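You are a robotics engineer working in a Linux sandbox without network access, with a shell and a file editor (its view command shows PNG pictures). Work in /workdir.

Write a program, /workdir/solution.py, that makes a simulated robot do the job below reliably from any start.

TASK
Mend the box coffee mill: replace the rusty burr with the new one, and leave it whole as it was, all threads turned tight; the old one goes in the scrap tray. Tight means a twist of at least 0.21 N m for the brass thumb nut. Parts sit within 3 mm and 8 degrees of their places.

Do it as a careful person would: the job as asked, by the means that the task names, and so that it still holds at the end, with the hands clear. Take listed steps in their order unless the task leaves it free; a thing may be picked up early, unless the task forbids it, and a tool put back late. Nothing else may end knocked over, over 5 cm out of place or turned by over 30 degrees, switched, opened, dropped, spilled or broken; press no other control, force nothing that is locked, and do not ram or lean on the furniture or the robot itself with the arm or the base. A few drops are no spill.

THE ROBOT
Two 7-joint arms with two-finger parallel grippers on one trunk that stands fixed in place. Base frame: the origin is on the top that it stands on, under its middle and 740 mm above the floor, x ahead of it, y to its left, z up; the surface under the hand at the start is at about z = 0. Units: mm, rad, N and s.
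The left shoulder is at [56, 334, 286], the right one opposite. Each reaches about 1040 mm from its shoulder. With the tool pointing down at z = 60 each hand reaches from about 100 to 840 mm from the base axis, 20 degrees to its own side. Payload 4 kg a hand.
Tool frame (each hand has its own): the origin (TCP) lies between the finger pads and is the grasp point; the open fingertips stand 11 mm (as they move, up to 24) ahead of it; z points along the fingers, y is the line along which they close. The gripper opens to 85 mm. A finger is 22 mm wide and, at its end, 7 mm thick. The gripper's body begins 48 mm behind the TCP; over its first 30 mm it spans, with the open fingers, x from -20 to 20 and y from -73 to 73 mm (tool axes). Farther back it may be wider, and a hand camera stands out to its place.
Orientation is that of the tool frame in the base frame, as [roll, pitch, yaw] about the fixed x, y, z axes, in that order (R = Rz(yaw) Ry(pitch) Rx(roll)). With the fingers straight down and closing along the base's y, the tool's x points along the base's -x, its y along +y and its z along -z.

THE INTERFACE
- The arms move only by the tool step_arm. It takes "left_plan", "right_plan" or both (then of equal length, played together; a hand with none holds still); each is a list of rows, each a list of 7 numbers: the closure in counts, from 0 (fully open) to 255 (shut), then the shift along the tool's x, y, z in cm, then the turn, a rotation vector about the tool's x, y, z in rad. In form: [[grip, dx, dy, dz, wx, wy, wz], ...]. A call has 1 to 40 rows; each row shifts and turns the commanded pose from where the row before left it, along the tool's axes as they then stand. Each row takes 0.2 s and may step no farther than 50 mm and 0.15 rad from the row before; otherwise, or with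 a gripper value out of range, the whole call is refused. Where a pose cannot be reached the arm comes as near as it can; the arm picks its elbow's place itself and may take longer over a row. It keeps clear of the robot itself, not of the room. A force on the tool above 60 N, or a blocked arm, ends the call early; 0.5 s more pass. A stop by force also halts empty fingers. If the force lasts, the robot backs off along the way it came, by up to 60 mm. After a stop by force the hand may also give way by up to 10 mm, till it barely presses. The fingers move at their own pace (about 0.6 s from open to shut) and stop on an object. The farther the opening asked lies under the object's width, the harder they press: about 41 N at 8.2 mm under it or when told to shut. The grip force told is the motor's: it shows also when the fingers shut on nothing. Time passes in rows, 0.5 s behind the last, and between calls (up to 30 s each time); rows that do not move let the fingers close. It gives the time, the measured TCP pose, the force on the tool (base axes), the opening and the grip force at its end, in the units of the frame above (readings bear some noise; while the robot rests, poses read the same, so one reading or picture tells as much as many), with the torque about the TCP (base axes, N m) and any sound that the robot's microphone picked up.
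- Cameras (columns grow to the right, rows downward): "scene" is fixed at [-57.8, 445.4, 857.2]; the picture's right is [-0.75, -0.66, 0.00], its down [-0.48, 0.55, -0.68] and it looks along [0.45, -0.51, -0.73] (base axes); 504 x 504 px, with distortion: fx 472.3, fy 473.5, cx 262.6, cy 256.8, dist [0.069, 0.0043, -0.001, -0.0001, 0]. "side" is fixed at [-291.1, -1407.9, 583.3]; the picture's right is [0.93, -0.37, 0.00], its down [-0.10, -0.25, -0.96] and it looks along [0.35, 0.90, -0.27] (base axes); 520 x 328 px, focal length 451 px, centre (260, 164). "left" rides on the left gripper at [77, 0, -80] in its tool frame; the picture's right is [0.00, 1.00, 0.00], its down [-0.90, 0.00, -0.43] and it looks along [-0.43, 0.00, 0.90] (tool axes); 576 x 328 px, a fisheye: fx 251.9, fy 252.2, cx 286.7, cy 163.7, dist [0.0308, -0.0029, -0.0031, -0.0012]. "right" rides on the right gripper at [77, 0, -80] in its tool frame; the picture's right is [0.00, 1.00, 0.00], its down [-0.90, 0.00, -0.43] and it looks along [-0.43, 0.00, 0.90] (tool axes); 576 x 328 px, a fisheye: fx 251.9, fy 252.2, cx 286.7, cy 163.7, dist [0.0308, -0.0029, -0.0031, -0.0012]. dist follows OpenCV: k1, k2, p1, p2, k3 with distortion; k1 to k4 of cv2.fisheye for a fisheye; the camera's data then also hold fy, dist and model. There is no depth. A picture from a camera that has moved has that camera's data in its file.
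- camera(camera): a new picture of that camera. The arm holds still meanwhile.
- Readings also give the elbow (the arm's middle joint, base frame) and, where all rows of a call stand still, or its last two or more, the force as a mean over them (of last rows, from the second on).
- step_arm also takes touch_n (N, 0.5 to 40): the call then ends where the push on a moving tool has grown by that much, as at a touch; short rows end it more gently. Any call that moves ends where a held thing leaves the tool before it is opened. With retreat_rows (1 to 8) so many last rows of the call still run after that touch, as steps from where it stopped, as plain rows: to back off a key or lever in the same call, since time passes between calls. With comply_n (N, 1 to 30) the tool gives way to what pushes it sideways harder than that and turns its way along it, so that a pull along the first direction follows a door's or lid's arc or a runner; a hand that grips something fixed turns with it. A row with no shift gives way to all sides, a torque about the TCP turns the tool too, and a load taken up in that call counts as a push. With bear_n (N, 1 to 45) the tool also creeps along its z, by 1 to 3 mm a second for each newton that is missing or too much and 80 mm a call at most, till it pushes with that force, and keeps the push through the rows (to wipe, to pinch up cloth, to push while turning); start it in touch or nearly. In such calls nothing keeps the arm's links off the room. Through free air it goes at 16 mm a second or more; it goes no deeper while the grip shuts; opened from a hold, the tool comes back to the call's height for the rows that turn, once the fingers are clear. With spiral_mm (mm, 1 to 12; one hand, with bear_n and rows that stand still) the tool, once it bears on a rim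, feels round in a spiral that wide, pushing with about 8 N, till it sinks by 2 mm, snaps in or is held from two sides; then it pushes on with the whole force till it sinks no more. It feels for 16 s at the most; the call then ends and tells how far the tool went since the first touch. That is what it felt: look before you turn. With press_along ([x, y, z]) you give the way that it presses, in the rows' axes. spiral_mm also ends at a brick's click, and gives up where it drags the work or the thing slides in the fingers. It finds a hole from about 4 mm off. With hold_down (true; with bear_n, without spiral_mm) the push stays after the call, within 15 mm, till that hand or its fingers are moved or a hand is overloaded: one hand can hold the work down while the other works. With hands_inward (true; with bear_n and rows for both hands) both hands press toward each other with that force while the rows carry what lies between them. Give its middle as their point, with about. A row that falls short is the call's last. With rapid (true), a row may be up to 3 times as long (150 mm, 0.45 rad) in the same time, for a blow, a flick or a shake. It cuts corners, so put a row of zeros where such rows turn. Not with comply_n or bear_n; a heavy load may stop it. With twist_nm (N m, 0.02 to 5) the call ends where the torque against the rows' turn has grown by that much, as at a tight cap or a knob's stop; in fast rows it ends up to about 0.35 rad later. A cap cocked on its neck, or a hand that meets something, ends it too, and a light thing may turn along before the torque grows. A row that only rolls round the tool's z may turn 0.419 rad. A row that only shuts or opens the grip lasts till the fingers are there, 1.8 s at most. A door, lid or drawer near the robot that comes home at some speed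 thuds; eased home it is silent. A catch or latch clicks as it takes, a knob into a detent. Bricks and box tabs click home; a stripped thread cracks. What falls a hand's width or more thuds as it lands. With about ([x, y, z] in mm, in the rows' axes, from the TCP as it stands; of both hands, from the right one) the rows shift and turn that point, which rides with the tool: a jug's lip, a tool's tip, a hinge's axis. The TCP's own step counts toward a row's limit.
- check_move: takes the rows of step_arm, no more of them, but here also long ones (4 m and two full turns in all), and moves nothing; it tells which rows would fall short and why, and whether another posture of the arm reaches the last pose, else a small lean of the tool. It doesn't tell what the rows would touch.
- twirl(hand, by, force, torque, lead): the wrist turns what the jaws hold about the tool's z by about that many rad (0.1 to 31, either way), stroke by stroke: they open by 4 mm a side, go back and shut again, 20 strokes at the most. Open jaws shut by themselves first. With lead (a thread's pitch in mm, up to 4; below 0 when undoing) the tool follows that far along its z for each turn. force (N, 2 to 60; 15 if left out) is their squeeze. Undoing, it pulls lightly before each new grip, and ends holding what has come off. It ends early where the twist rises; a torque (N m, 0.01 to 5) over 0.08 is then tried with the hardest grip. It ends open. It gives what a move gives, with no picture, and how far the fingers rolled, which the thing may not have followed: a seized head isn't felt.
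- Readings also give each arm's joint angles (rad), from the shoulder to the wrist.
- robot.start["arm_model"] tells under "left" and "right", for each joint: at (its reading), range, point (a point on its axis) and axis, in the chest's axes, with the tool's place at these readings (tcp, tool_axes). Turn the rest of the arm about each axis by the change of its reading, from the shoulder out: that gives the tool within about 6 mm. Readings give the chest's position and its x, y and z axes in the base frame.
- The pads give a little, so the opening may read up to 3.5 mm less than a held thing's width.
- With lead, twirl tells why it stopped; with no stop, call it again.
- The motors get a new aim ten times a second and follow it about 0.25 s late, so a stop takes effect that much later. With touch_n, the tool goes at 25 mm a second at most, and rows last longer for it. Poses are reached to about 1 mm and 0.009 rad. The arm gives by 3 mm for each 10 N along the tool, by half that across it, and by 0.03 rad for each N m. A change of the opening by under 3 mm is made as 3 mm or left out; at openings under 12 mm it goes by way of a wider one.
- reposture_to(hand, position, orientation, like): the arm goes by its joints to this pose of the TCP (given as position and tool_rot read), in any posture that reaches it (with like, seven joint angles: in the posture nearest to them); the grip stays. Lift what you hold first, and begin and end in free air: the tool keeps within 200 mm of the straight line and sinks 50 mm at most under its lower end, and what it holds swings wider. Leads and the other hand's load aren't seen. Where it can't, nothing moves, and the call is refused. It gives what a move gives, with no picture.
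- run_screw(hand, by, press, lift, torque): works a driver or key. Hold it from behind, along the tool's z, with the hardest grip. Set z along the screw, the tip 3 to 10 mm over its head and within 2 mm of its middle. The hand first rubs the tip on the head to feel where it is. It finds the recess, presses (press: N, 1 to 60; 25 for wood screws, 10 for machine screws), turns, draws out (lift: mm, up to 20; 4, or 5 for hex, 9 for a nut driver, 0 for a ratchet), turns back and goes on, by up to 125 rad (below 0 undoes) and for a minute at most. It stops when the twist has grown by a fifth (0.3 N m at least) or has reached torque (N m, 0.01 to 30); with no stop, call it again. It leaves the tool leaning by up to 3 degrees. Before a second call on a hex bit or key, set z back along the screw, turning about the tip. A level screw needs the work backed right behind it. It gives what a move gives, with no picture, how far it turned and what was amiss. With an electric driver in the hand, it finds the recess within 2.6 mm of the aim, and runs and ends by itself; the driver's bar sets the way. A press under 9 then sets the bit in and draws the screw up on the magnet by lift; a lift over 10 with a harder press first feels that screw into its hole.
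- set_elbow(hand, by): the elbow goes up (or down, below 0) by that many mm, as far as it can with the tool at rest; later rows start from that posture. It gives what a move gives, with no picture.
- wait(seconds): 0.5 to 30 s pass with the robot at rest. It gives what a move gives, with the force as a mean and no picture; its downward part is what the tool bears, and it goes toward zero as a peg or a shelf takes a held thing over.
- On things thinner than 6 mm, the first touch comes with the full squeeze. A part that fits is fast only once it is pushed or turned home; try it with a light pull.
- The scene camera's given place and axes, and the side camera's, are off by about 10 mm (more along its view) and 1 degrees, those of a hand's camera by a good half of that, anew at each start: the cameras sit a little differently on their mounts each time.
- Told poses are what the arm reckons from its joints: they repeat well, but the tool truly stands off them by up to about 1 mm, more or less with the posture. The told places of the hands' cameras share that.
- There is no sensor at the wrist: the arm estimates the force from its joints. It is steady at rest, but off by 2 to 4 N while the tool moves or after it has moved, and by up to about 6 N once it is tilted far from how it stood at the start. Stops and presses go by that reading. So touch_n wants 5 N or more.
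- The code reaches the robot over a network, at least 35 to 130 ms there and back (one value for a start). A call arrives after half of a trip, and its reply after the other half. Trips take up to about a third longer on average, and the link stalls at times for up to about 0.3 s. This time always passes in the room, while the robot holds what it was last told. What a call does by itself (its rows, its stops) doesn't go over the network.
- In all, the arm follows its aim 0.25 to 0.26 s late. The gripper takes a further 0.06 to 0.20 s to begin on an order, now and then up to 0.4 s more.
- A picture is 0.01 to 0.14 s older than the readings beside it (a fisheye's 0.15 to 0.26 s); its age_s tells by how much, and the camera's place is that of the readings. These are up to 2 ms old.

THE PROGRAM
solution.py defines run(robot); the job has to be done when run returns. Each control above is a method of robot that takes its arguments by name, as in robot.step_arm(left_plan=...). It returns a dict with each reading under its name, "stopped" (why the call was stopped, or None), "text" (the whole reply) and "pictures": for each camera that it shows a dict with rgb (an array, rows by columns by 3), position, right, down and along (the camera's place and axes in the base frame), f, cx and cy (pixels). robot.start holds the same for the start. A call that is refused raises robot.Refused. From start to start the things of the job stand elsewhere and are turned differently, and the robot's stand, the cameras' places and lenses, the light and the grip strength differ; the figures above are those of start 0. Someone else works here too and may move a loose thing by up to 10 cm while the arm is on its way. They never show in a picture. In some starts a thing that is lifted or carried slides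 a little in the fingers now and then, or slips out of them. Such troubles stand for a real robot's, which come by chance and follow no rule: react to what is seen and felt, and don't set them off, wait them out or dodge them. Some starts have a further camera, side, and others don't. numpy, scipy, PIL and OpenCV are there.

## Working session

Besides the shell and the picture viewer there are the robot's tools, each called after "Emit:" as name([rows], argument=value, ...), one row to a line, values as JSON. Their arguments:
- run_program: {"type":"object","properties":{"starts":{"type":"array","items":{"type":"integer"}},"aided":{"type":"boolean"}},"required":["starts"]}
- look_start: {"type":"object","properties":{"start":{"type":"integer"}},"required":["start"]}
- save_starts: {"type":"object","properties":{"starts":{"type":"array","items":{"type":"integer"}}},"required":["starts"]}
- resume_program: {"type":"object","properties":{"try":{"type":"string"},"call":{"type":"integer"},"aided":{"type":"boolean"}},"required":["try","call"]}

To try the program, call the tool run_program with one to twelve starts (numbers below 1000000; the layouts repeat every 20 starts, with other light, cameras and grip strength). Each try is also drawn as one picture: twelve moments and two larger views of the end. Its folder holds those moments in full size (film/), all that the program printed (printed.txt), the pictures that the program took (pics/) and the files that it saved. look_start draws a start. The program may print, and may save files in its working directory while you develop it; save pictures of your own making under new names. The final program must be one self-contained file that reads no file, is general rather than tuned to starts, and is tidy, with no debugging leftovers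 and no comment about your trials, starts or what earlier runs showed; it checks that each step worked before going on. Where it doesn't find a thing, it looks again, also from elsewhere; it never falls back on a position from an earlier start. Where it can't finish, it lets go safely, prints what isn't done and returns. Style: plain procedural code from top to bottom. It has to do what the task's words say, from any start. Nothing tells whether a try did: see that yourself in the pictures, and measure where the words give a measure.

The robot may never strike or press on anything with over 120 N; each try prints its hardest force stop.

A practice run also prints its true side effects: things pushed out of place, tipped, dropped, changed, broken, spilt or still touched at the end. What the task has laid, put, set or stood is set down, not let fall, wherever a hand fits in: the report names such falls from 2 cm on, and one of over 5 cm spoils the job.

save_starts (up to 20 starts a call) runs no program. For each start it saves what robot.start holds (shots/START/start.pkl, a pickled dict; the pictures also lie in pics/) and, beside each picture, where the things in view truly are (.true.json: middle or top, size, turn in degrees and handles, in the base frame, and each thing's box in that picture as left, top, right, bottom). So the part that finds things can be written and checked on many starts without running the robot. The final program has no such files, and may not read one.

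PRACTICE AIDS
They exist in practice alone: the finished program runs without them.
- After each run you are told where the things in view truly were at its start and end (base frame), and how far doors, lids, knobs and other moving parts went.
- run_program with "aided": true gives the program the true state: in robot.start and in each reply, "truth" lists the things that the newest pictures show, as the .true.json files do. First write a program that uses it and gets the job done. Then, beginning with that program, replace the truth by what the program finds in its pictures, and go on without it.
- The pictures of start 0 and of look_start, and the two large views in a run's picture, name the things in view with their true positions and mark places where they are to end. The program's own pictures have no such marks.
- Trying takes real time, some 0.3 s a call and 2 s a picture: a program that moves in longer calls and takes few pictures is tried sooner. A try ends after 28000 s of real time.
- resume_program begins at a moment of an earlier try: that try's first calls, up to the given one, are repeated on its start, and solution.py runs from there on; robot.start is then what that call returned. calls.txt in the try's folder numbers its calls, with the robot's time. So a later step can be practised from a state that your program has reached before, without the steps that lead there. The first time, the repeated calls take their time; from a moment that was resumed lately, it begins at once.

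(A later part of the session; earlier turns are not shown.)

```bash
cd /workdir && cat src/p1_shapes.py src/p2_pictures.py
```

```text
"""Replace the rusty burr of the box coffee mill, with the right arm and its hand camera.

Lengths are in mm, angles in degrees unless they say otherwise. A pose is (position, rotation matrix).
Each thing has a small solid model, which is matched to the edges in the pictures and keeps the hand off it.
"""
from itertools import product

import cv2
import numpy as np
from scipy.optimize import least_squares
from scipy.spatial.transform import Rotation

UP = np.array([0.0, 0.0, 1.0])
BOARD_TOP = 8.0
TRAY_FLOOR = 12.0
SHAFT_TOP = 160.0

S = {}  # what the program knows as it goes


# ---------------------------------------------------------------- shapes

def turn(axis, degrees):
    return Rotation.from_euler(axis, degrees, degrees=True).as_matrix()


def heading(direction):
    return np.degrees(np.arctan2(direction[1], direction[0]))


def tilt_of(pose):
    return np.degrees(np.arccos(np.clip(pose[1][2, 2], -1, 1)))


def wrap(angle, period=360.0):
    return (angle + period / 2) % period - period / 2


def apart(a, b):
    return np.hypot(a[0] - b[0], a[1] - b[1])


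def at_height(point, z):
    return np.array([point[0], point[1], z], float)


def placed(pose, points):
    return points @ pose[1].T + pose[0]


def lathe(profile, x=0.0):
    """A solid of revolution about an upright axis at x, from its closed outline of (radius, height)."""
    profile = np.array(profile, float)
    outline = np.where(profile[:, :1] == 0, profile - [30, 0], profile)
    mask = np.zeros((int(profile[:, 1].max() + 70) * 4, int(profile[:, 0].max() + 70) * 4), np.uint8)
    cv2.fillPoly(mask, [np.round((outline + 30) * 4).astype(np.int32)], 1)
    depth = cv2.distanceTransform(1 - mask, cv2.DIST_L2, 5) - cv2.distanceTransform(mask, cv2.DIST_L2, 5)
    return {'profile': profile, 'depth': depth / 4, 'pose': (np.array([x, 0, 0]), np.eye(3))}


def block(xs, ys, zs, yaw=0.0):
    low, high = np.array([xs, ys, zs], float).T
    return {'half': abs(high - low) / 2, 'pose': (turn('z', yaw) @ (low + high) / 2, turn('z', yaw))}


BURR = [lathe([(4.5, 0), (17.6, 0), (11.2, 24), (4.7, 24)])]
SHAPES = {
    'mill': [block((-62, 62), (-62, 62), (0, 8)), block((-50, 50), (-50, 50), (8, 56)),
             lathe([(0, 56), (36, 56), (36, 58), (0, 58)]), lathe([(0, 58), (3.9, 58), (3.9, 152), (0, 152)])],
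    'tray': [block((-55, 55), (side * 42, side * 44.5), (0, 23.5)) for side in (-1, 1)]
            + [block((side * 52, side * 55), (-42, 42), (0, 23.5)) for side in (-1, 1)],
    'old burr': BURR,
    'new burr': BURR,
    'ring': [lathe([(21, 0), (28, 0), (28, 26), (12.2, 26)])],
    'hopper': [lathe([(25.2, 0), (28, 0), (33.5, 8), (37.2, 18), (39.3, 28), (40, 36),
                      (36.8, 36), (36.2, 28), (34, 18), (30.3, 8)]),
               lathe([(5, 0), (9.4, 0), (9.4, 10), (5, 10)])]
              + [block((9.4, 25), (-1.6, 1.6), (0, 3), yaw) for yaw in (0, 120, 240)],
    'sleeve': [lathe([(4.6, 0), (10, 0), (10, 32), (4.6, 32)])],
    'crank': [lathe([(4.3, 0), (11, 0), (11, 14), (4.3, 14)]), lathe([(0, 0), (12, 0), (12, 18), (0, 18)], -33),
              block((9, 70), (-6, 6), (1, 5)), block((-23, -9), (-6, 6), (1, 5)),
              lathe([(0, 5), (6.5, 5), (10.3, 25.5), (6.2, 30), (0, 30)], 63.7)],
    'nut': [lathe([(4.5, 0), (13.6, 0), (13.6, 17.3), (0, 17.3), (0, 14), (4.5, 14)])],
}


def distance(shape, pose, points):
    """How far the points lie outside the shape at this pose; below 0 inside."""
    points, nearest = (points - pose[0]) @ pose[1], np.inf
    for solid in shape:
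        local = (points - solid['pose'][0]) @ solid['pose'][1]
        if 'half' in solid:
            over = abs(local) - solid['half']
            gap = np.linalg.norm(np.maximum(over, 0), axis=-1) + np.minimum(over.max(axis=-1), 0)
        else:
            rows, columns = solid['depth'].shape
            row = np.clip((local[..., 2] + 30) * 4 + 0.5, 0, rows - 1).astype(int)
            column = np.minimum((np.hypot(local[..., 0], local[..., 1]) + 30) * 4 + 0.5, columns - 1).astype(int)
            gap = solid['depth'][row, column]
        nearest = np.minimum(nearest, gap)
    return nearest


def line(start, end, spacing):
    length = np.linalg.norm(end - start)
    count = max(1, int(length / spacing))
    points = start + np.outer((np.arange(count) + 0.5) / count, end - start)
    return np.hstack([points, np.tile((end - start) / length, (count, 1))])


def lathe_edges(profile, eye, spacing):
    """The sharp circles of a solid of revolution and its outline as seen from the eye."""
    edges = []
    for before, (r, z), after in zip(np.roll(profile, 1, axis=0), profile, np.roll(profile, -1, axis=0)):
        if r == 0:
            continue
        back, on = [r, z] - before, after - [r, z]
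        a = np.linspace(0, 2 * np.pi, max(12, int(2 * np.pi * r / spacing)), endpoint=False)
        circle = np.stack([r * np.cos(a), r * np.sin(a), z + 0 * a, -np.sin(a), np.cos(a), 0 * a], axis=1)
        outward = eye[0] * np.cos(a) + eye[1] * np.sin(a) - r
        facing = [side[1] * outward - side[0] * (eye[2] - z) for side in (back, on)]
        sharp = back @ on < 0.8 * np.linalg.norm(back) * np.linalg.norm(on)
        edges.append(circle[sharp | (facing[0] * facing[1] < 0)])
        cosine = (r + on[0] / on[1] * (eye[2] - z)) / (np.hypot(eye[0], eye[1]) + 1e-6) if abs(on[1]) > 3 else 1
        for side in (-1, 1) if abs(cosine) < 1 else ():
            out = turn('z', heading(eye) + side * np.degrees(np.arccos(cosine)))[:, 0]
            edges.append(line(r * out + z * UP, after[0] * out + after[1] * UP, spacing))
    return edges


def all_edges(shape, eye=1000 * UP, spacing=4.0):
    """Points along a shape's edges and their directions, in its own frame."""
    points, directions = [], []
    for solid in shape:
        if 'half' in solid:
            edges = [line(solid['half'] * np.roll([-1, a, b], axis), solid['half'] * np.roll([1, a, b], axis), spacing)
                     for axis in range(3) for a in (-1, 1) for b in (-1, 1)]
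        else:
            edges = lathe_edges(solid['profile'], (eye - solid['pose'][0]) @ solid['pose'][1], spacing)
        edges = np.vstack(edges)
        points.append(placed(solid['pose'], edges[:, :3]))
        directions.append(edges[:, 3:] @ solid['pose'][1].T)
    return np.vstack(points), np.vstack(directions)


def middle_of(name):
    outline = all_edges(SHAPES[name])[0]
    return (outline.min(axis=0) + outline.max(axis=0)) / 2


def visible_edges(shape, pose, eye, others=(), spacing=2.0):
    """Those edges that neither the thing itself nor the others, given as (shape, pose), hide from the eye."""
    points, directions = all_edges(shape, (eye - pose[0]) @ pose[1], spacing)
    starts = placed(pose, points)
    rays = (eye - starts) / np.linalg.norm(eye - starts, axis=1, keepdims=True)
    free = np.ones(len(points), bool)
    for steps in np.split(np.r_[np.arange(0.0, 6, 0.5), np.arange(6, 60, 1.5), np.arange(60, 160, 3)], [4, 20]):
        for other, place in [(shape, pose), *others]:
            probes = starts[free, None] + steps[:, None] * rays[free, None]
            free[free] = distance(other, place, probes).min(axis=1) > -0.45
    return points[free], directions[free]


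def fingertip(opening):
    """How far the fingertips stand ahead of the TCP."""
    return np.sqrt(57 ** 2 - (opening / 2 - 6) ** 2) - 33


def finger_shape(opening):
    """The fingers and their links at this opening, in the tool frame."""
    tip, inner = fingertip(opening), opening / 2
    return [block(xs, (side * ys[0], side * ys[1]), zs) for side in (-1, 1) for xs, ys, zs in (
        ((-11, 11), (inner, inner + 7.5), (tip - 38, tip)),
        ((-8, 8), (inner + 7, inner + 15), (tip - 38, tip - 8)),
        ((-19, 19), (inner, inner + 34), (tip - 72, tip - 38)))]


HAND_BODY = [block((-20, 20), (-65, 65), (-80, -48)), block((-38, 38), (-55, 55), (-150, -80)),
             block((40, 100), (-22, 22), (-120, -65)), block((-48, 48), (-48, 48), (-350, -150))]


# ---------------------------------------------------------------- pictures

def mounted(view, mount):
    """The camera's true place and axes: the told ones, corrected by a shift and a turn (rad) of its mount."""
    return view['position'] + view['axes'] @ mount[:3], view['axes'] @ Rotation.from_rotvec(mount[3:]).as_matrix()


def eye_of(view):
    return mounted(view, S['mount'])[0]


def project(view, points, mount=None):
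    eye, axes = mounted(view, S['mount'] if mount is None else mount)
    local = (points - eye) @ axes
    aside = np.hypot(local[..., 0], local[..., 1]) + 1e-9
    angle = np.minimum(np.arctan2(aside, local[..., 2]), 1.4)
    radius = angle * np.polyval([*view['dist'][::-1], 1], angle * angle)
    return local[..., :2] * (radius / aside)[..., None] * view['focal'] + view['centre']


def unproject(view, pixels, z):
    """The points at height z that these pixels show."""
    eye, axes = mounted(view, S['mount'])
    flat = (pixels - view['centre']) / view['focal']
    radius = angle = np.linalg.norm(flat, axis=-1, keepdims=True) + 1e-9
    for _ in range(4):
        angle = radius / np.polyval([*view['dist'][::-1], 1], angle * angle)
    rays = np.concatenate([flat / radius * np.sin(angle), np.cos(angle)], axis=-1) @ axes.T
    return eye + rays * (z - eye[2]) / np.minimum(rays[..., 2:], -0.05)


def sample(image, pixels):
    flat = pixels.reshape(-1, 2).astype(np.float32)
    padded = np.vstack([flat, np.zeros((1000 - len(flat) % 1000, 2), np.float32)]).reshape(-1, 1000, 2)
    values = cv2.remap(image, padded, None, cv2.INTER_LINEAR, borderValue=0)
    return values.reshape(-1, *image.shape[2:])[:len(flat)].reshape(pixels.shape[:-1] + image.shape[2:])


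def covered(view, shape, pose, margin):
    """The pixels that a shape covers, with a margin of so many pixels."""
    mask = np.zeros(view['pixels'].shape[:2], np.uint8)
    for solid in shape:
        corners = project(view, placed(pose, all_edges([solid])[0]))
        cv2.fillConvexPoly(mask, cv2.convexHull(corners.round().astype(np.int32)), 1)
    return cv2.dilate(mask, np.ones((2 * margin + 1, 2 * margin + 1), np.uint8)) > 0


def edge_field(colours, blur):
    """Per pixel the colour gradient's doubled angle, as two numbers, and its square."""
    smooth = cv2.GaussianBlur(colours, (0, 0), blur)
    gx, gy = (cv2.Scharr(smooth, -1, *order, scale=blur / 32) for order in ((1, 0), (0, 1)))
    return np.dstack([(gx * gx - gy * gy).sum(axis=2), (2 * gx * gy).sum(axis=2), (gx * gx + gy * gy).sum(axis=2)])


def make_view(picture, tool, opening):
    """A picture with its camera, the pixels that the fingers leave clear, its tints beside the board's, its edges."""
    rgb = picture['rgb'].astype(np.float32)
    view = {'position': np.array(picture['position']), 'dist': list(picture['dist']),
            'axes': Rotation.from_matrix(np.array([picture[k] for k in ('right', 'down', 'along')]).T).as_matrix(),
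            'focal': np.array([picture['f'], picture['fy']]), 'centre': np.array([picture['cx'], picture['cy']]),
            'pixels': np.dstack(np.meshgrid(np.arange(rgb.shape[1]), np.arange(rgb.shape[0])))}
    lit = np.linalg.norm((view['pixels'] - view['centre']) / view['focal'], axis=2) < 1.1
    lit[-26:] = False  # the palm may show at the lower edge
    fingers = covered(view, finger_shape(opening), tool, 3 if S['mount'].any() else 20)
    view['clear'] = (lit & ~fingers).astype(np.float32)
    smooth = cv2.GaussianBlur(rgb, (0, 0), 1.0) + 6
    greenish = (smooth[..., 1] > 1.15 * smooth[..., 0]) & (smooth[..., 1] > 1.05 * smooth[..., 2])
    board = np.median(smooth[greenish], axis=0) if greenish.any() else np.array([90.0, 140, 100], np.float32)
    tint = np.log(smooth / board)
    view['redness'], view['blueness'] = tint[..., 0] - tint[..., 1], tint[..., 2] - tint[..., 1]
    view['light'] = tint[..., 1]
    view['green'] = (np.hypot(view['redness'], view['blueness']) < 0.22) & (view['light'] > -1.0)
    colours = np.log(rgb + 0.15 * board[1])
    colours -= 0.5 * colours.mean(axis=2, keepdims=True)
    view['fine'], view['coarse'] = edge_field(colours, 0.9), edge_field(colours, 2.0)
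    return view


# ---------------------------------------------------------------- matching models to pictures

FAINT = 0.022 ** 2


def normals(view, points, directions):
    along = project(view, points + 0.2 * directions) - project(view, points - 0.2 * directions)
    return along[:, ::-1] * [1, -1] / (np.linalg.norm(along, axis=1, keepdims=True) + 1e-9)


def across(field, normal):
    """How much more the colours change along the normal than across it."""
    nx, ny = normal[..., 0], normal[..., 1]
    return field[..., 0] * (nx * nx - ny * ny) + field[..., 1] * 2 * nx * ny


def agreement(view, points, directions, shifts=0.0, scale='fine'):
    """How many of the edge points lie on a like edge of the picture, and how many are in view, for each shift."""
    pixels = project(view, points + shifts)
    field, clear = sample(view[scale], pixels), sample(view['clear'], pixels)
    alike = across(field, normals(view, points, directions)) / (field[..., 2] + FAINT)
    return (alike * clear).sum(axis=-1), clear.sum(axis=-1)


def match(view, pose, edges, shifts=0.0, scale='fine'):
    """The share of a thing's edges that the picture shows, for each shift of its pose."""
    alike, in_view = agreement(view, placed(pose, edges[0]), edges[1] @ pose[1].T, shifts, scale)
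    return alike / np.maximum(in_view, 0.5 * len(edges[0]) + 1)


def snap(view, points, directions, reach):
    """For each edge point the nearby picture edge: its pixel, its normal and a weight."""
    pixels, normal = project(view, points), normals(view, points, directions)
    steps = np.arange(-reach - 0.5, reach + 0.6, 0.5)
    probes = pixels[:, None] + steps[:, None] * normal[:, None]
    strength = np.sqrt(np.maximum(across(sample(view['fine'], probes), normal[:, None]), 0))
    left, middle, right = strength[:, :-2], strength[:, 1:-1], strength[:, 2:]
    quality = (middle > left) * (middle >= right) * middle ** 2 / (middle ** 2 + 2 * FAINT)
    best = np.arange(len(points)), (quality / (1 + (steps[1:-1] / reach) ** 2)).argmax(axis=1)
    offset = steps[1:-1][best[1]] + 0.25 * (right - left)[best] / np.maximum((2 * middle - left - right)[best], 1e-6)
    weight = quality[best] * (sample(view['clear'], probes).min(axis=1) > 0.5)
    return pixels + np.clip(offset, -reach, reach)[:, None] * normal, normal, weight


def shifted(pose, change):
    """The pose moved by three lengths and turned about its own origin by three angles, along the base's axes."""
    return pose[0] + change[:3], Rotation.from_rotvec(np.radians(change[3:])).as_matrix() @ pose[1]


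def refine(views, shape, pose, freedom, others=(), reaches=(3.0, 2.0, 1.5), hints=None):
    """Fit a pose to the views. Each row of freedom is a change of the pose that is about likely.

    Hints are the poses at which the single views seem to show the thing; with them the camera's mount is fitted too.
    """
    freedom, start, told = np.array(freedom, float), pose, S['mount']
    amounts = np.zeros(len(freedom) + (6 if hints else 0))

    def unpack(values):
        mount = told + values[-6:] * [5, 5, 5, 0.01, 0.01, 0.01] if hints else told
        return shifted(start, values[:len(freedom)] @ freedom), mount

    def misses(values):
        now, mount = unpack(values)
        gaps = np.concatenate([weight * ((project(view, placed(now, points), mount) - pixels) * normal).sum(axis=1)
                               for view, (points, _), (pixels, normal, weight) in zip(views, edges, found)])
        return np.concatenate([gaps / (1 + (3 * gaps / reach) ** 2) ** 0.25, values])

    edges = [visible_edges(shape, pose, eye_of(view), others) for view in views]
    if max(len(points) for points, _ in edges) < 8:
        return pose
    seeming = hints or [pose] * len(views)
    for reach in reaches:
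        found = [snap(view, placed(seen, points), directions @ seen[1].T, reach)
                 for view, seen, (points, directions) in zip(views, seeming, edges)]
        amounts = least_squares(misses, amounts, max_nfev=15, ftol=1e-4).x
        pose, S['mount'] = unpack(amounts)
        seeming = [pose] * len(views)
    return pose


def likeness(view, shape, pose, others=()):
    edges = visible_edges(shape, pose, eye_of(view), others)
    return match(view, pose, edges) if len(edges[0]) >= 8 else 0.0


def search(view, shape, pose, radius, yaws=(0,), others=()):
    """The likeness and pose of the best match within a level radius of a pose, turned by any of the yaws."""
    step = np.linalg.norm(eye_of(view) - pose[0]) / 120
    ticks = np.arange(-(radius // step), radius // step + 1) * step
    shifts = np.array([[x, y, 0] for x in ticks for y in ticks if np.hypot(x, y) <= radius])
    tries = []
    for yaw in yaws:
        turned = pose[0], turn('z', yaw) @ pose[1]
        edges = visible_edges(shape, turned, eye_of(view), others, 2.5 * step)
        if len(edges[0]) >= 8:
            scores = match(view, turned, edges, shifts[:, None], 'coarse')
            tries.append((scores.max(), pose[0] + shifts[scores.argmax()], turned[1]))
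    best = 0.0, pose
    for _, *rough in sorted(tries, key=lambda entry: -entry[0])[:3]:
        fitted = refine([view], shape, rough, np.diag([3, 3, 0.3, 0.1, 0.1, 5]), others, (4.0, 3.0, 2.0, 1.5))
        best = max(best, (likeness(view, shape, fitted, others), fitted), key=lambda entry: entry[0])
    return best
```

```bash
cd /workdir && cat src/p3_arm.py src/p4_find.py
```

```text
# ---------------------------------------------------------------- the arm

SHOULDER = np.array([60.0, -335.0, 286.0])
UPPER_ARM, FOREARM, HAND = 421.0, 314.0, 310.0
STILL = [0.0] * 6


class Slipped(Exception):
    """The held part has left the fingers."""


class Stuck(Exception):
    """The job cannot go on."""


def tool_axes(yaw, lean):
    """Fingers down, turned by yaw about the vertical and leaning so that the camera comes over them."""
    return turn('z', yaw) @ np.diag([-1.0, 1, -1]) @ turn('y', lean)


def tool_pose(hand='right'):
    return np.array(S['read'][hand + '_position']), Rotation.from_euler('xyz', S['read'][hand + '_tool_rot']).as_matrix()


def held_pose(tool=None):
    position, axes = tool or tool_pose()
    return position + axes @ S['grasp'][0], axes @ S['grasp'][1]


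def send(rows, **options):
    """Play rows and keep track of the commanded pose. Tells whether they ran to their end."""
    closure = int(np.clip(round((85.2 - S['opening']) * 3), 0, 255))
    plan = [[closure, *map(float, row)] for row in rows]
    reply = S['read'] = S['robot'].step_arm(right_plan=plan, **options)
    (position, axes), swing = S['aim'], 0.0
    for row in rows:
        turned = axes @ Rotation.from_rotvec(row[3:]).as_matrix()
        swing += wrap(heading(turned[:, 1]) - heading(axes[:, 1]))
        position, axes = position + axes @ row[:3] * 10, turned
    whole = not reply['stopped'] and 'out of reach' not in reply['text']
    if whole and 'bear_n' not in options:
        S['aim'] = position, axes
    else:
        S['aim'], S['fixes'] = tool_pose(), 0
    midway = S['yaw'] + swing / 2
    S['yaw'] = midway + wrap(heading(S['aim'][1][:, 1]) - 90 - midway)
    S['lean'] = np.degrees(np.arctan2(S['aim'][1][2, 0], -S['aim'][1][2, 2]))
    if S['held'] and reply['right_width'] < S['held_width'] - 3:
        S['at'][S['held']], S['held'] = held_pose(), None
        raise Slipped()
    return whole


def trim_aim():
    """In free air, average the measured poses into the reckoned commanded one, which drifts at each stop."""
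    (position, axes), (measured, measured_axes) = S['aim'], tool_pose()
    S['fixes'] += 1
    gain = 1.0 if np.linalg.norm(measured - position) > 2 else max(1 / (S['fixes'] + 0.5), 0.2)
    twist = Rotation.from_matrix(axes.T @ measured_axes).as_rotvec()
    S['aim'] = position + gain * (measured - position), axes @ Rotation.from_rotvec(gain * twist).as_matrix()


def stations(start, goal, pace):
    """The (position, yaw, lean) after each row of a straight move at so many mm a row."""
    count = int(max(np.linalg.norm(goal[0] - start[0]) / pace, np.hypot(goal[1] - start[1], goal[2] - start[2]) / 7.5)) + 1
    return [[a + (b - a) * (i + 1) / count for a, b in zip(start, goal)] for i in range(count)]


def move(*legs, **options):
    """Go along legs of (position, yaw, lean, mm a row) and come to rest. Tells whether it got there."""
    (position, axes), rows = S['aim'], []
    start = position, S['yaw'], S['lean']
    for *goal, pace in legs:
        for point, yaw, lean in stations(start, goal, pace):
            turned = tool_axes(yaw, lean)
            rows.append([*axes.T @ (point - position) / 10, *Rotation.from_matrix(axes.T @ turned).as_rotvec()])
            position, axes = point, turned
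        start = goal
    rows.append(STILL)
    whole = all(send(rows[i:i + 40], **options) for i in range(0, len(rows), 40))
    if whole and not options:
        trim_aim()
    return whole


def straight(position, pace, **options):
    return move((position, S['yaw'], S['lean'], pace), **options)


def roll(radians, **options):
    count = int(abs(radians) / 0.41) + 1
    return send([[0, 0, 0, 0, 0, radians / count]] * count, **options)


def set_opening(opening):
    S['opening'] = opening
    send([STILL])
    return S['read']['right_width']


def look():
    picture = S['robot'].camera(camera='right')['pictures']['right']
    return make_view(picture, tool_pose(), S['read']['right_width'])


def park_left_arm():
    position, axes = tool_pose('left')
    way = np.array([350.0, 580, 400]) - position
    count = int(np.linalg.norm(way) / 45) + 1
    S['read'] = S['robot'].step_arm(left_plan=[[0, *map(float, axes.T @ way / count / 10), 0, 0, 0]] * count)


# ---------------------------------------------------------------- room to move

def things(*but):
    return [(SHAPES[name], pose) for name, pose in S['at'].items() if name not in but]


def hand_points(opening):
    """Points on the hand at this opening, in the tool frame."""
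    points = [all_edges(finger_shape(opening), spacing=4)[0]]
    for solid in HAND_BODY:
        ticks = [np.linspace(-half, half, int(half / (6 + solid['half'].min() / 4)) + 2) for half in solid['half']]
        points.append(placed(solid['pose'], np.stack(np.meshgrid(*ticks), axis=-1).reshape(-1, 3)))
    return np.vstack(points)


def room(points, *but):
    """How far the points keep from the known things and from whatever stands behind the board."""
    behind = np.maximum(S['far_edge'] + 10 + 0.3 * points[:, 2] - points[:, 0], points[:, 2] - 290).min()
    near = [(shape, pose, points[np.linalg.norm(points - pose[0], axis=1) < 200]) for shape, pose in things(*but)]
    return min([behind] + [distance(*entry).min() for entry in near if len(entry[2])])


def room_above(points, *but, least=0.0):
    """The room that the points have on their way straight up, or the first gap found under the least."""
    gap = np.inf
    for rise in (0, 10, 25, 50, 80, 120, 160):
        gap = min(gap, room(points + rise * UP, *but))
        if gap < least:
            break
    return gap


def reachable(position, yaw, lean, slack=0):
    """Whether the wrist is within the arm's reach and stays bent, wherever the elbow goes; a straight one may flip."""
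    along = tool_axes(yaw, lean)[:, 2]
    wrist = position - HAND * along - SHOULDER
    span = np.linalg.norm(wrist)
    if not 280 - slack < span < 712 + slack or apart(wrist, -SHOULDER) < 150 - slack:
        return False
    forearm = np.arccos((FOREARM ** 2 + span ** 2 - UPPER_ARM ** 2) / (2 * FOREARM * span))
    return 10 - slack / 3 < np.degrees(np.arccos(along @ wrist / span) - forearm) < 105


def hand_yaws(position, wanted, step=10.0):
    """The yaws that the wrist can take at a position, a step apart, the nearest to the wanted one first."""
    top = min(heading(position - SHOULDER) - 25, 40)
    yaws = wanted + step * np.arange(-36, 37)
    return sorted(yaws[(yaws < top) & (yaws > top - 295)], key=lambda yaw: abs(yaw - wanted))


def tool_at(point, yaw, lean, offset):
    """The (position, yaw, lean) of the tool that brings an offset in its own frame to the point."""
    return point - tool_axes(yaw, lean) @ offset, yaw, lean


def best_yaw(point, yaws, lean, offset, opening, *but):
    """The first of the yaws that is in reach and leaves the hand enough room, else the roomiest."""
    points, best = hand_points(opening), (-np.inf, None)
    for yaw in yaws:
        position = tool_at(point, yaw, lean, offset)[0]
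        if reachable(position, yaw, lean) and reachable(position + 60 * UP, yaw, lean):
            gap = room_above(placed((position, tool_axes(yaw, lean)), points), *but)
            best = max(best, (min(gap, 8) - 0.04 * abs(yaw - yaws[0]), yaw), key=lambda entry: entry[0])
            if gap > 8:
                break
    if best[1] is None:
        raise Stuck(f'the place {point[:2].round()} is out of reach')
    return best[1]


def ways_across(position, yaw, lean, lowest):
    """Level ways to over a position, the low ones first: straight, turning first or last, or with the hand upright."""
    for z in [lowest] + [z for z in (130, 170, 220, 270, 320) if z > lowest]:
        here, there = at_height(S['aim'][0], z), at_height(position, z)
        start, end = (here, S['yaw'], S['lean']), (there, yaw, lean)
        yield [start, end]
        yield [start, (here, yaw, lean), end]
        yield [start, (there, S['yaw'], S['lean']), end]
        if not S['held'] or z > 200:
            yield [start, (here, S['yaw'], 0), (there, yaw, 0), end]


def way_is_free(points, way):
    passed = [station for start, goal in zip(way, way[1:]) for station in stations(start, goal, 20)][:-1]
    return (all(reachable(*station, slack=15) for station in passed)
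            and all(room(placed((at, tool_axes(yaw, lean)), points)) > 9 for at, yaw, lean in passed))


def untwist():
    """High over the board, bring the arm back into its plain posture, with the elbow up."""
    straight(at_height(S['aim'][0], 340), 25)
    orientation = Rotation.from_matrix(tool_axes(-90, 0)).as_euler('xyz').tolist()
    try:
        S['read'] = S['robot'].reposture_to(hand='right', position=[*S['middle'][:2].tolist(), 360.0],
                                            orientation=orientation, like=[0.9, 0.2, 0, 1.5, 0, 1.5, 0.7])
    except S['robot'].Refused:
        return
    S['aim'], S['fixes'] = tool_pose(), 0
    S.update(yaw=wrap(heading(S['aim'][1][:, 1])) - 90, lean=0.0)


def travel(position, yaw, lean):
    """Go up, across by the lowest way that is free and in reach, and down."""
    points = hand_points(max(S['opening'], S['read']['right_width']))
    if S['held']:
        points = np.vstack([points, placed(S['grasp'], all_edges(SHAPES[S['held']], spacing=8)[0])])
    rising, pace = (15, 25) if S['held'] else (35, 40)
    for attempt in range(3):
        if attempt == 2 or (S['read']['right_joint angles'][5] < 0 and not S['held']):
            untwist()
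        lowest = max(S['aim'][0][2], position[2])
        ways = list(ways_across(position, yaw, lean, max(lowest, 230) if attempt else lowest))
        detour = next(way for way in ways if len(way) == 4 and way[0][0][2] > 200)
        way = detour if attempt == 1 else next((way for way in ways if way_is_free(points, way)), detour)
        if move((*way[0], rising), *[(*corner, pace) for corner in way[1:]], (position, yaw, lean, pace)):
            return
    raise Stuck(f'the way to {position.round()} is barred')


# ---------------------------------------------------------------- finding things

# seat: height of its foot on the mill. width: across the grip. lean, back, up: the tool's lean and the TCP's place
# from the foot; the lean keeps the palm off the shaft. seen: the least likeness that shows it on the shaft.
PARTS = {
    'old burr': dict(seat=66, width=37, lean=44, back=8, up=26.5, seen=0.28),
    'new burr': dict(seat=66, width=37, lean=44, back=8, up=26.5, seen=0.28),
    'ring': dict(seat=66, width=56, lean=44, back=4, up=24.5, seen=0.62),
    'hopper': dict(seat=92, width=80, lean=0, back=0, up=31, seen=0.5),
    'sleeve': dict(seat=102, width=20, lean=0, back=0, up=38, seen=0.45),
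    'crank': dict(seat=134, width=22, lean=0, back=0, up=27.5, seen=0.4),
    'nut': dict(seat=148, width=28, lean=0, back=0, up=31, seen=0.4),
}
CAMERA = np.array([77.0, 0, -80])
SEEN = 0.45  # the least likeness that counts as having found a thing


def stack_shape():
    """The mill with the round solids of the parts on its shaft."""
    return SHAPES['mill'] + [{**solid, 'pose': ((S['seats'][name] - BOARD_TOP) * UP, np.eye(3))}
                             for name in S['stack'] for solid in SHAPES[name][:2 if name == 'hopper' else 1]]


def in_hand():
    return [(SHAPES[S['held']], held_pose())] if S['held'] else []


def on_board(points, margin):
    centre, half, axes = S['board']
    return (abs((points[..., :2] - centre) @ axes) < half - margin).all(axis=-1)


def in_tray(point, margin=0):
    return 'tray' in S['at'] and (abs((point - S['at']['tray'][0]) @ S['at']['tray'][1])[:2] < [52 - margin, 42 - margin]).all()


def floor_under(point):
    return TRAY_FLOOR if in_tray(point) else BOARD_TOP if on_board(point, 0) else 0.0


def look_down_on(point, height, wanted=None):
    """A picture from straight above the point, or from as near to that as the arm gets, at about this height."""
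    point = at_height(point, height)
    S['opening'] = S['opening'] if S['held'] else 85
    for nearer in (0, 40, 80, 140):
        spot = point + nearer * (at_height(S['middle'], height) - point) / (apart(S['middle'], point) + 1)
        try:
            yaw = best_yaw(spot, hand_yaws(spot, S['yaw'] if wanted is None else wanted, 15), 25, CAMERA, 85)
            travel(*tool_at(spot, yaw, 25, CAMERA))
            break
        except Stuck:
            continue
    return look()


def opened(view, mask, size):
    """The clear part of a mask, without specks and slivers under so many pixels."""
    return cv2.morphologyEx((mask & (view['clear'] > 0)).astype(np.uint8), cv2.MORPH_OPEN, np.ones((size, size), np.uint8))


def patches(view, mask, z):
    """The middles of the mask's patches, taken to lie at height z, with their areas; the largest first."""
    _, _, stats, middles = cv2.connectedComponentsWithStats(opened(view, mask, 3))
    points = unproject(view, middles[1:], z)
    areas = stats[1:, cv2.CC_STAT_AREA] * (np.linalg.norm(points - eye_of(view), axis=1) / view['focal'][0]) ** 2
    return [(points[i], areas[i]) for i in np.argsort(-areas) if areas[i] > 60]


def red(view):
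    return ((view['redness'] > 1.0) & (view['blueness'] > 0.1)) | ((view['redness'] > 0.7) & (view['blueness'] > 0.25))


def strangers(view):
    """The places on the board where the picture shows something that the known things don't explain."""
    ground = unproject(view, view['pixels'], BOARD_TOP)
    odd = ~view['green'] & ~red(view) & on_board(ground, 6)
    odd &= np.linalg.norm(ground - eye_of(view), axis=2) < 1.9 * eye_of(view)[2]
    for shape, pose in things() + in_hand():
        odd &= ~covered(view, shape, pose, 4)
    return [point for point, _ in patches(view, odd, 25)]


def find_board(view):
    outlines = cv2.findContours(opened(view, view['green'], 5), cv2.RETR_EXTERNAL, cv2.CHAIN_APPROX_NONE)[0]
    if not outlines or max(map(cv2.contourArea, outlines)) < 5000:
        return False
    points = unproject(view, max(outlines, key=cv2.contourArea)[:, 0], BOARD_TOP)[:, :2]
    centre, size, yaw = box = cv2.minAreaRect(points.astype(np.float32))
    S['board'] = np.array(centre), np.array(size) / 2, turn('z', yaw)[:2, :2]
    S['far_edge'] = cv2.boxPoints(box)[:, 0].max()
    return True


def set_mill(pose):
    """Note where the mill stands, and with it the parts on its shaft."""
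    before = S['at'].get('mill', pose)
    yaw = heading(before[1][:, 0])
    swing = wrap(heading(pose[1][:, 0]) - yaw, 90)
    S['at']['mill'] = at_height(pose[0], BOARD_TOP), turn('z', yaw + swing)
    for name in S['stack']:
        foot, axes = S['at'].get(name, (S['seats'][name] * UP, pose[1]))
        S['at'][name] = at_height(pose[0], foot[2]), turn('z', swing) @ axes


def spot_mill(view):
    """Look for the mill all over a picture."""
    for point, area in patches(view, ~view['green'] & ~red(view) & on_board(unproject(view, view['pixels'], 40), 0), 50)[:3]:
        if area > 4000:
            score, pose = search(view, stack_shape(), (at_height(point, BOARD_TOP), np.eye(3)), 55, range(0, 90, 10), in_hand())
            if score > SEEN:
                set_mill(pose)
                return True
    return False


def spot_tray(view):
    """Look for the tray all over a picture."""
    for point, area in patches(view, red(view) & on_board(unproject(view, view['pixels'], 20), -60), 20)[:2]:
        if area > 2500:
            score, pose = search(view, SHAPES['tray'], (at_height(point, BOARD_TOP), np.eye(3)), 35, range(0, 180, 10), in_hand())
            if score > 0.3:
                S['at']['tray'] = at_height(pose[0], BOARD_TOP), pose[1]
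                return True
    return False


def overviews(first, yaw=None):
    """Pictures from high up: over one point, and then along the board."""
    yield look_down_on(first, 420, yaw)
    for y, yaw in ((-20, 0), (150, -90), (-200, -90), (0, -180)):
        yield look_down_on(np.array([S['middle'][0], y, 0]), 420, yaw)


def seek(spot, name):
    if not any(spot(view) for view in overviews(S['at'][name][0] if name in S['at'] else S['middle'])):
        raise Stuck(f'the {name} is not to be seen')


def check_mill(view):
    """Bring the mill's pose up to date from a near picture. Tells whether it still stood where it was thought to."""
    before = S['at']['mill']
    score, pose = search(view, stack_shape(), before, 15, (0,), in_hand())
    if S['held'] and score > 0.25 and apart(pose[0], before[0]) < 3:
        return True
    if score > SEEN:
        set_mill(pose)
    else:
        seek(spot_mill, 'mill')
    return score > SEEN and apart(pose[0], before[0]) < 6


def spins(name):
    """The turns about its axis at which a part looks different."""
    return {'crank': range(-180, 180, 8), 'hopper': range(-60, 60, 6)}.get(name, (0,))


def check_on_shaft(view, name, axes):
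    """Measure a part at its seat on the shaft. Tells whether it is there."""
    (middle, mill_axes), seat = S['at']['mill'], S['seats'][name]
    others = [(SHAPES[other], S['at'][other]) for other in ('mill', *S['stack']) if other != name]
    guess = at_height(middle, seat), turn('z', heading(axes[:, 0]))
    score, (foot, axes) = search(view, SHAPES[name], guess, 3 if name == 'ring' else 0, spins(name), others)
    if score < PARTS[name]['seen'] or apart(foot, middle) > 6:
        return False
    S['at'][name] = at_height(foot if name == 'ring' else middle, seat), turn('z', heading(axes[:, 0]))
    if len(spins(name)) > 1:
        S['headings'].setdefault(name, heading(axes[:, 0]) - heading(mill_axes[:, 0]))
    return True


def stands_out(view, shape, pose, others):
    """Whether a shape covers other colours than the board's and the tray's, and has those around it."""
    body, floor, clear = covered(view, shape, pose, 0), view['green'] | red(view), view['clear'] > 0
    rim = covered(view, shape, pose, 6) & ~covered(view, shape, pose, 3)
    for other in others:
        rim &= ~covered(view, *other, 0)
    return (~floor)[body & clear].sum() > 0.2 * (body & clear).sum() and floor[rim & clear].sum() >= 0.4 * (rim & clear).sum()


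def recognise(view, name, guess, radius):
    """Measure a part that stands on the board or in the tray near a guessed pose. Tells whether it is there."""
    shape, (foot, axes) = SHAPES[name], guess
    others = [entry for entry in things(name) if apart(entry[1][0], foot) < 160]
    guess = at_height(foot, floor_under(foot)), turn('z', heading(axes[:, 0]))
    score, pose = search(view, shape, guess, radius, spins(name), others)
    if score < SEEN or room(placed(pose, all_edges(shape)[0]), name) < -4 or not stands_out(view, shape, pose, others):
        return False
    S['at'][name] = at_height(pose[0], floor_under(pose[0])), turn('z', heading(pose[1][:, 0]))
    return True


def calibrate(views):
    """Look at the mill from several sides and fit the camera's mount, so that all views agree."""
    for shift, yaw, lean in (([0, -80, 245], 0, 0), ([0, -10, 215], -90, 40), ([0, 0, 225], -90, 0), ([0, 0, 215], -180, 0)):
        travel(at_height(S['at']['mill'][0], 0) + shift, yaw, lean)
        views.append(look())
    found = [search(view, stack_shape(), S['at']['mill'], 25) for view in views]
    if min(score for score, _ in found) < SEEN:
        return False
    set_mill(refine(views, stack_shape(), S['at']['mill'], np.diag([10, 10, 0.5, 0.1, 0.1, 5]),
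                    reaches=(6, 5, 4, 4, 3, 3, 2, 2, 2, 1.5, 1.5), hints=[pose for _, pose in found]))
    agreement = min(likeness(view, stack_shape(), S['at']['mill']) for view in views)
    return agreement > SEEN and check_on_shaft(views[-2], 'crank', np.eye(3))


def survey():
    """Find the board, the mill and its parts, the tray and the new burr."""
    for _ in range(3):
        S['mount'] = np.zeros(6)
        overview = next((view for view in overviews(S['middle'], 0) if find_board(view) and spot_mill(view)), None)
        if overview is None:
            raise Stuck('the mill is not to be seen')
        if calibrate([overview]):
            break
    else:
        raise Stuck('the pictures of the mill do not agree')
    find_board(overview)
    if not spot_tray(overview):
        seek(spot_tray, 'tray')
    if not any(recognise(overview, 'new burr', (point, np.eye(3)), 15) for point in strangers(overview)[:6]):
        hunt('new burr')
```

```bash
cd /workdir && cat src/p4b_lost.py
```

```text
# ---------------------------------------------------------------- finding a part that has fallen or been moved

CELL = 3.0
TUMBLING = np.diag([3.0, 3, 3, 10, 10, 10])


def postures(name):
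    """The orientations in which a part is looked for."""
    if name == 'crank':
        leans = [turn('x', 90), turn('x', -90)] + [turn('y', pitch) for pitch in (-10, 0, 10, 20)]
        return [turn('z', yaw) @ lean for lean in leans for yaw in range(0, 360, 10)]
    return [turn('z', yaw) @ turn('x', tilt) for tilt in np.arange(0, 91 if name == 'sleeve' else 181, 22.5)
            for yaw in np.linspace(0, 360, int(15 * np.sin(np.radians(tilt))) + 1, endpoint=False)]


def resting_places(name, point, radius, others):
    """For each posture, the places of the part's foot near the point at which it lies on something or on the shaft."""
    outline = all_edges(SHAPES[name], spacing=6)[0]
    outline = outline[np.hypot(outline[:, 0], outline[:, 1]) > 6]
    middle = middle_of(name)
    pad, side, top = int(np.linalg.norm(outline - middle, axis=1).max() / CELL) + 2, int(radius / CELL), 60
    grid = np.mgrid[-side - pad:side + pad + 1, -side - pad:side + pad + 1, -pad:top + pad]
    cells = at_height(point, 0) + CELL * np.moveaxis(grid, 0, -1)
    solid = cells[..., 2] < np.where(on_board(cells, 0), BOARD_TOP, 0) - 1
    for shape, pose in others:
        solid |= distance(shape, pose, cells) < -0.8
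    shaft = [at_height(S['at']['mill'][0], z) for z in np.arange(S['seats'][name], SHAFT_TOP, CELL)]
    for axes in postures(name):
        blocked = np.zeros((2 * side + 1, 2 * side + 1, top), bool)
        for x, y, z in np.unique(((outline - middle) @ axes.T / CELL).round().astype(int), axis=0) + pad:
            blocked |= solid[x:x + 2 * side + 1, y:y + 2 * side + 1, z:z + top]
        feet = cells[pad:-pad, pad:-pad, pad + 1:-pad][blocked[..., :-1] & ~blocked[..., 1:]] - axes @ middle
        if len(feet):
            yield axes, feet
        if axes[2, 2] > 0.9 and apart(point, shaft[0]) < radius:
            yield axes, np.array(shaft)


def without_known_edges(view):
    """The view with those edges blanked that the known things explain."""
    fresh = np.ones_like(view['clear'])
    for name, pose in S['at'].items():
        points = visible_edges(SHAPES[name], pose, eye_of(view), things(name))[0]
        for pixel in project(view, placed(pose, points)).round().astype(int):
            cv2.circle(fresh, pixel.tolist(), 2, 0, -1)
    return {**view, 'clear': view['clear'] * fresh}


def weigh(views, shape, pose, others):
    """The evidence for a pose in the views, which grows with the edges that it explains, its likeness, and the pose."""
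    alike = in_view = 0.0
    for view in views:
        points, directions = visible_edges(shape, pose, eye_of(view), others)
        counts = agreement(view, placed(pose, points), directions @ pose[1].T)
        alike, in_view = alike + counts[0], in_view + counts[1]
    return alike - 0.3 * in_view, alike / (in_view + 10), pose


def fit_anyhow(views, name, point, radius):
    """The evidence, likeness and pose of the best fit of a part that lies in any way near the point."""
    shape, tries = SHAPES[name], []
    others = [entry for entry in things(name) if apart(entry[1][0], point) < radius + 160]
    blanked = [without_known_edges(view) for view in views]
    for axes, feet in resting_places(name, point, radius, others):
        pose = np.median(feet, axis=0), axes
        scores = sum(match(view, pose, visible_edges(shape, pose, eye_of(view), (), 5), (feet - pose[0])[:, None], 'coarse')
                     for view in blanked)
        second = np.where(np.linalg.norm(feet - feet[scores.argmax()], axis=1) > 8, scores, -1).argmax()
        tries += [(scores[best], 0, (feet[best], axes)) for best in {scores.argmax(), second}]
    for count, reaches in ((60, (4, 2.5)), (8, (3, 2, 1.5))):
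        tries = [weigh(blanked, shape, refine(views, shape, pose, TUMBLING, others, reaches), others)
                 for _, _, pose in sorted(tries, key=lambda entry: -entry[0])[:count]]
    return max(tries, key=lambda entry: entry[0], default=(0, 0, None))


def look_round(point):
    """Near pictures of a place from three sides, or from those that the arm can reach."""
    position, views = at_height(point, 225 if apart(point, S['at']['mill'][0]) < 200 else 130), []
    S['opening'] = 85
    for wanted in (-20, -130, -240):
        try:
            travel(position, best_yaw(position, hand_yaws(position, wanted), 0, np.zeros(3), 85), 0)
        except Stuck:
            continue
        views.append(look())
    return views


def suspects(last):
    """The places where a lost part may lie: what is strange on the board, and the things that could hold or hide it."""
    holders = [S['at'][name][0] for name in ('mill', 'hopper', 'tray') if name in S['at']] + [last]
    for overview in overviews(last):
        yield from sorted(strangers(overview), key=lambda point: apart(point, last))[:4]
        yield from sorted(holders, key=lambda point: apart(point, last))


def hunt(name):
    """Find a part that isn't where it was thought to be: at its seat on the shaft, or lying anywhere in any way."""
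    last, axes = S['at'].pop(name, (S['middle'], np.eye(3)))
    if name in S['stack']:
        S['stack'].remove(name)
    if apart(last, S['at']['mill'][0]) < 25:
        S['opening'] = 85
        travel(at_height(S['at']['mill'][0], 215), -90, 0)
        view = look()
        if check_mill(view) and check_on_shaft(view, name, axes):
            S['stack'].append(name)
            return
    tried = []
    for point in suspects(last):
        if all(apart(point, other) > 20 for other in tried):
            tried.append(point)
            views = look_round(point)
            _, score, pose = fit_anyhow(views, name, point, 55) if views else (0, 0, None)
            if score > SEEN:
                S['at'][name] = pose
                return
    raise Stuck(f'the {name} is not to be seen')
```

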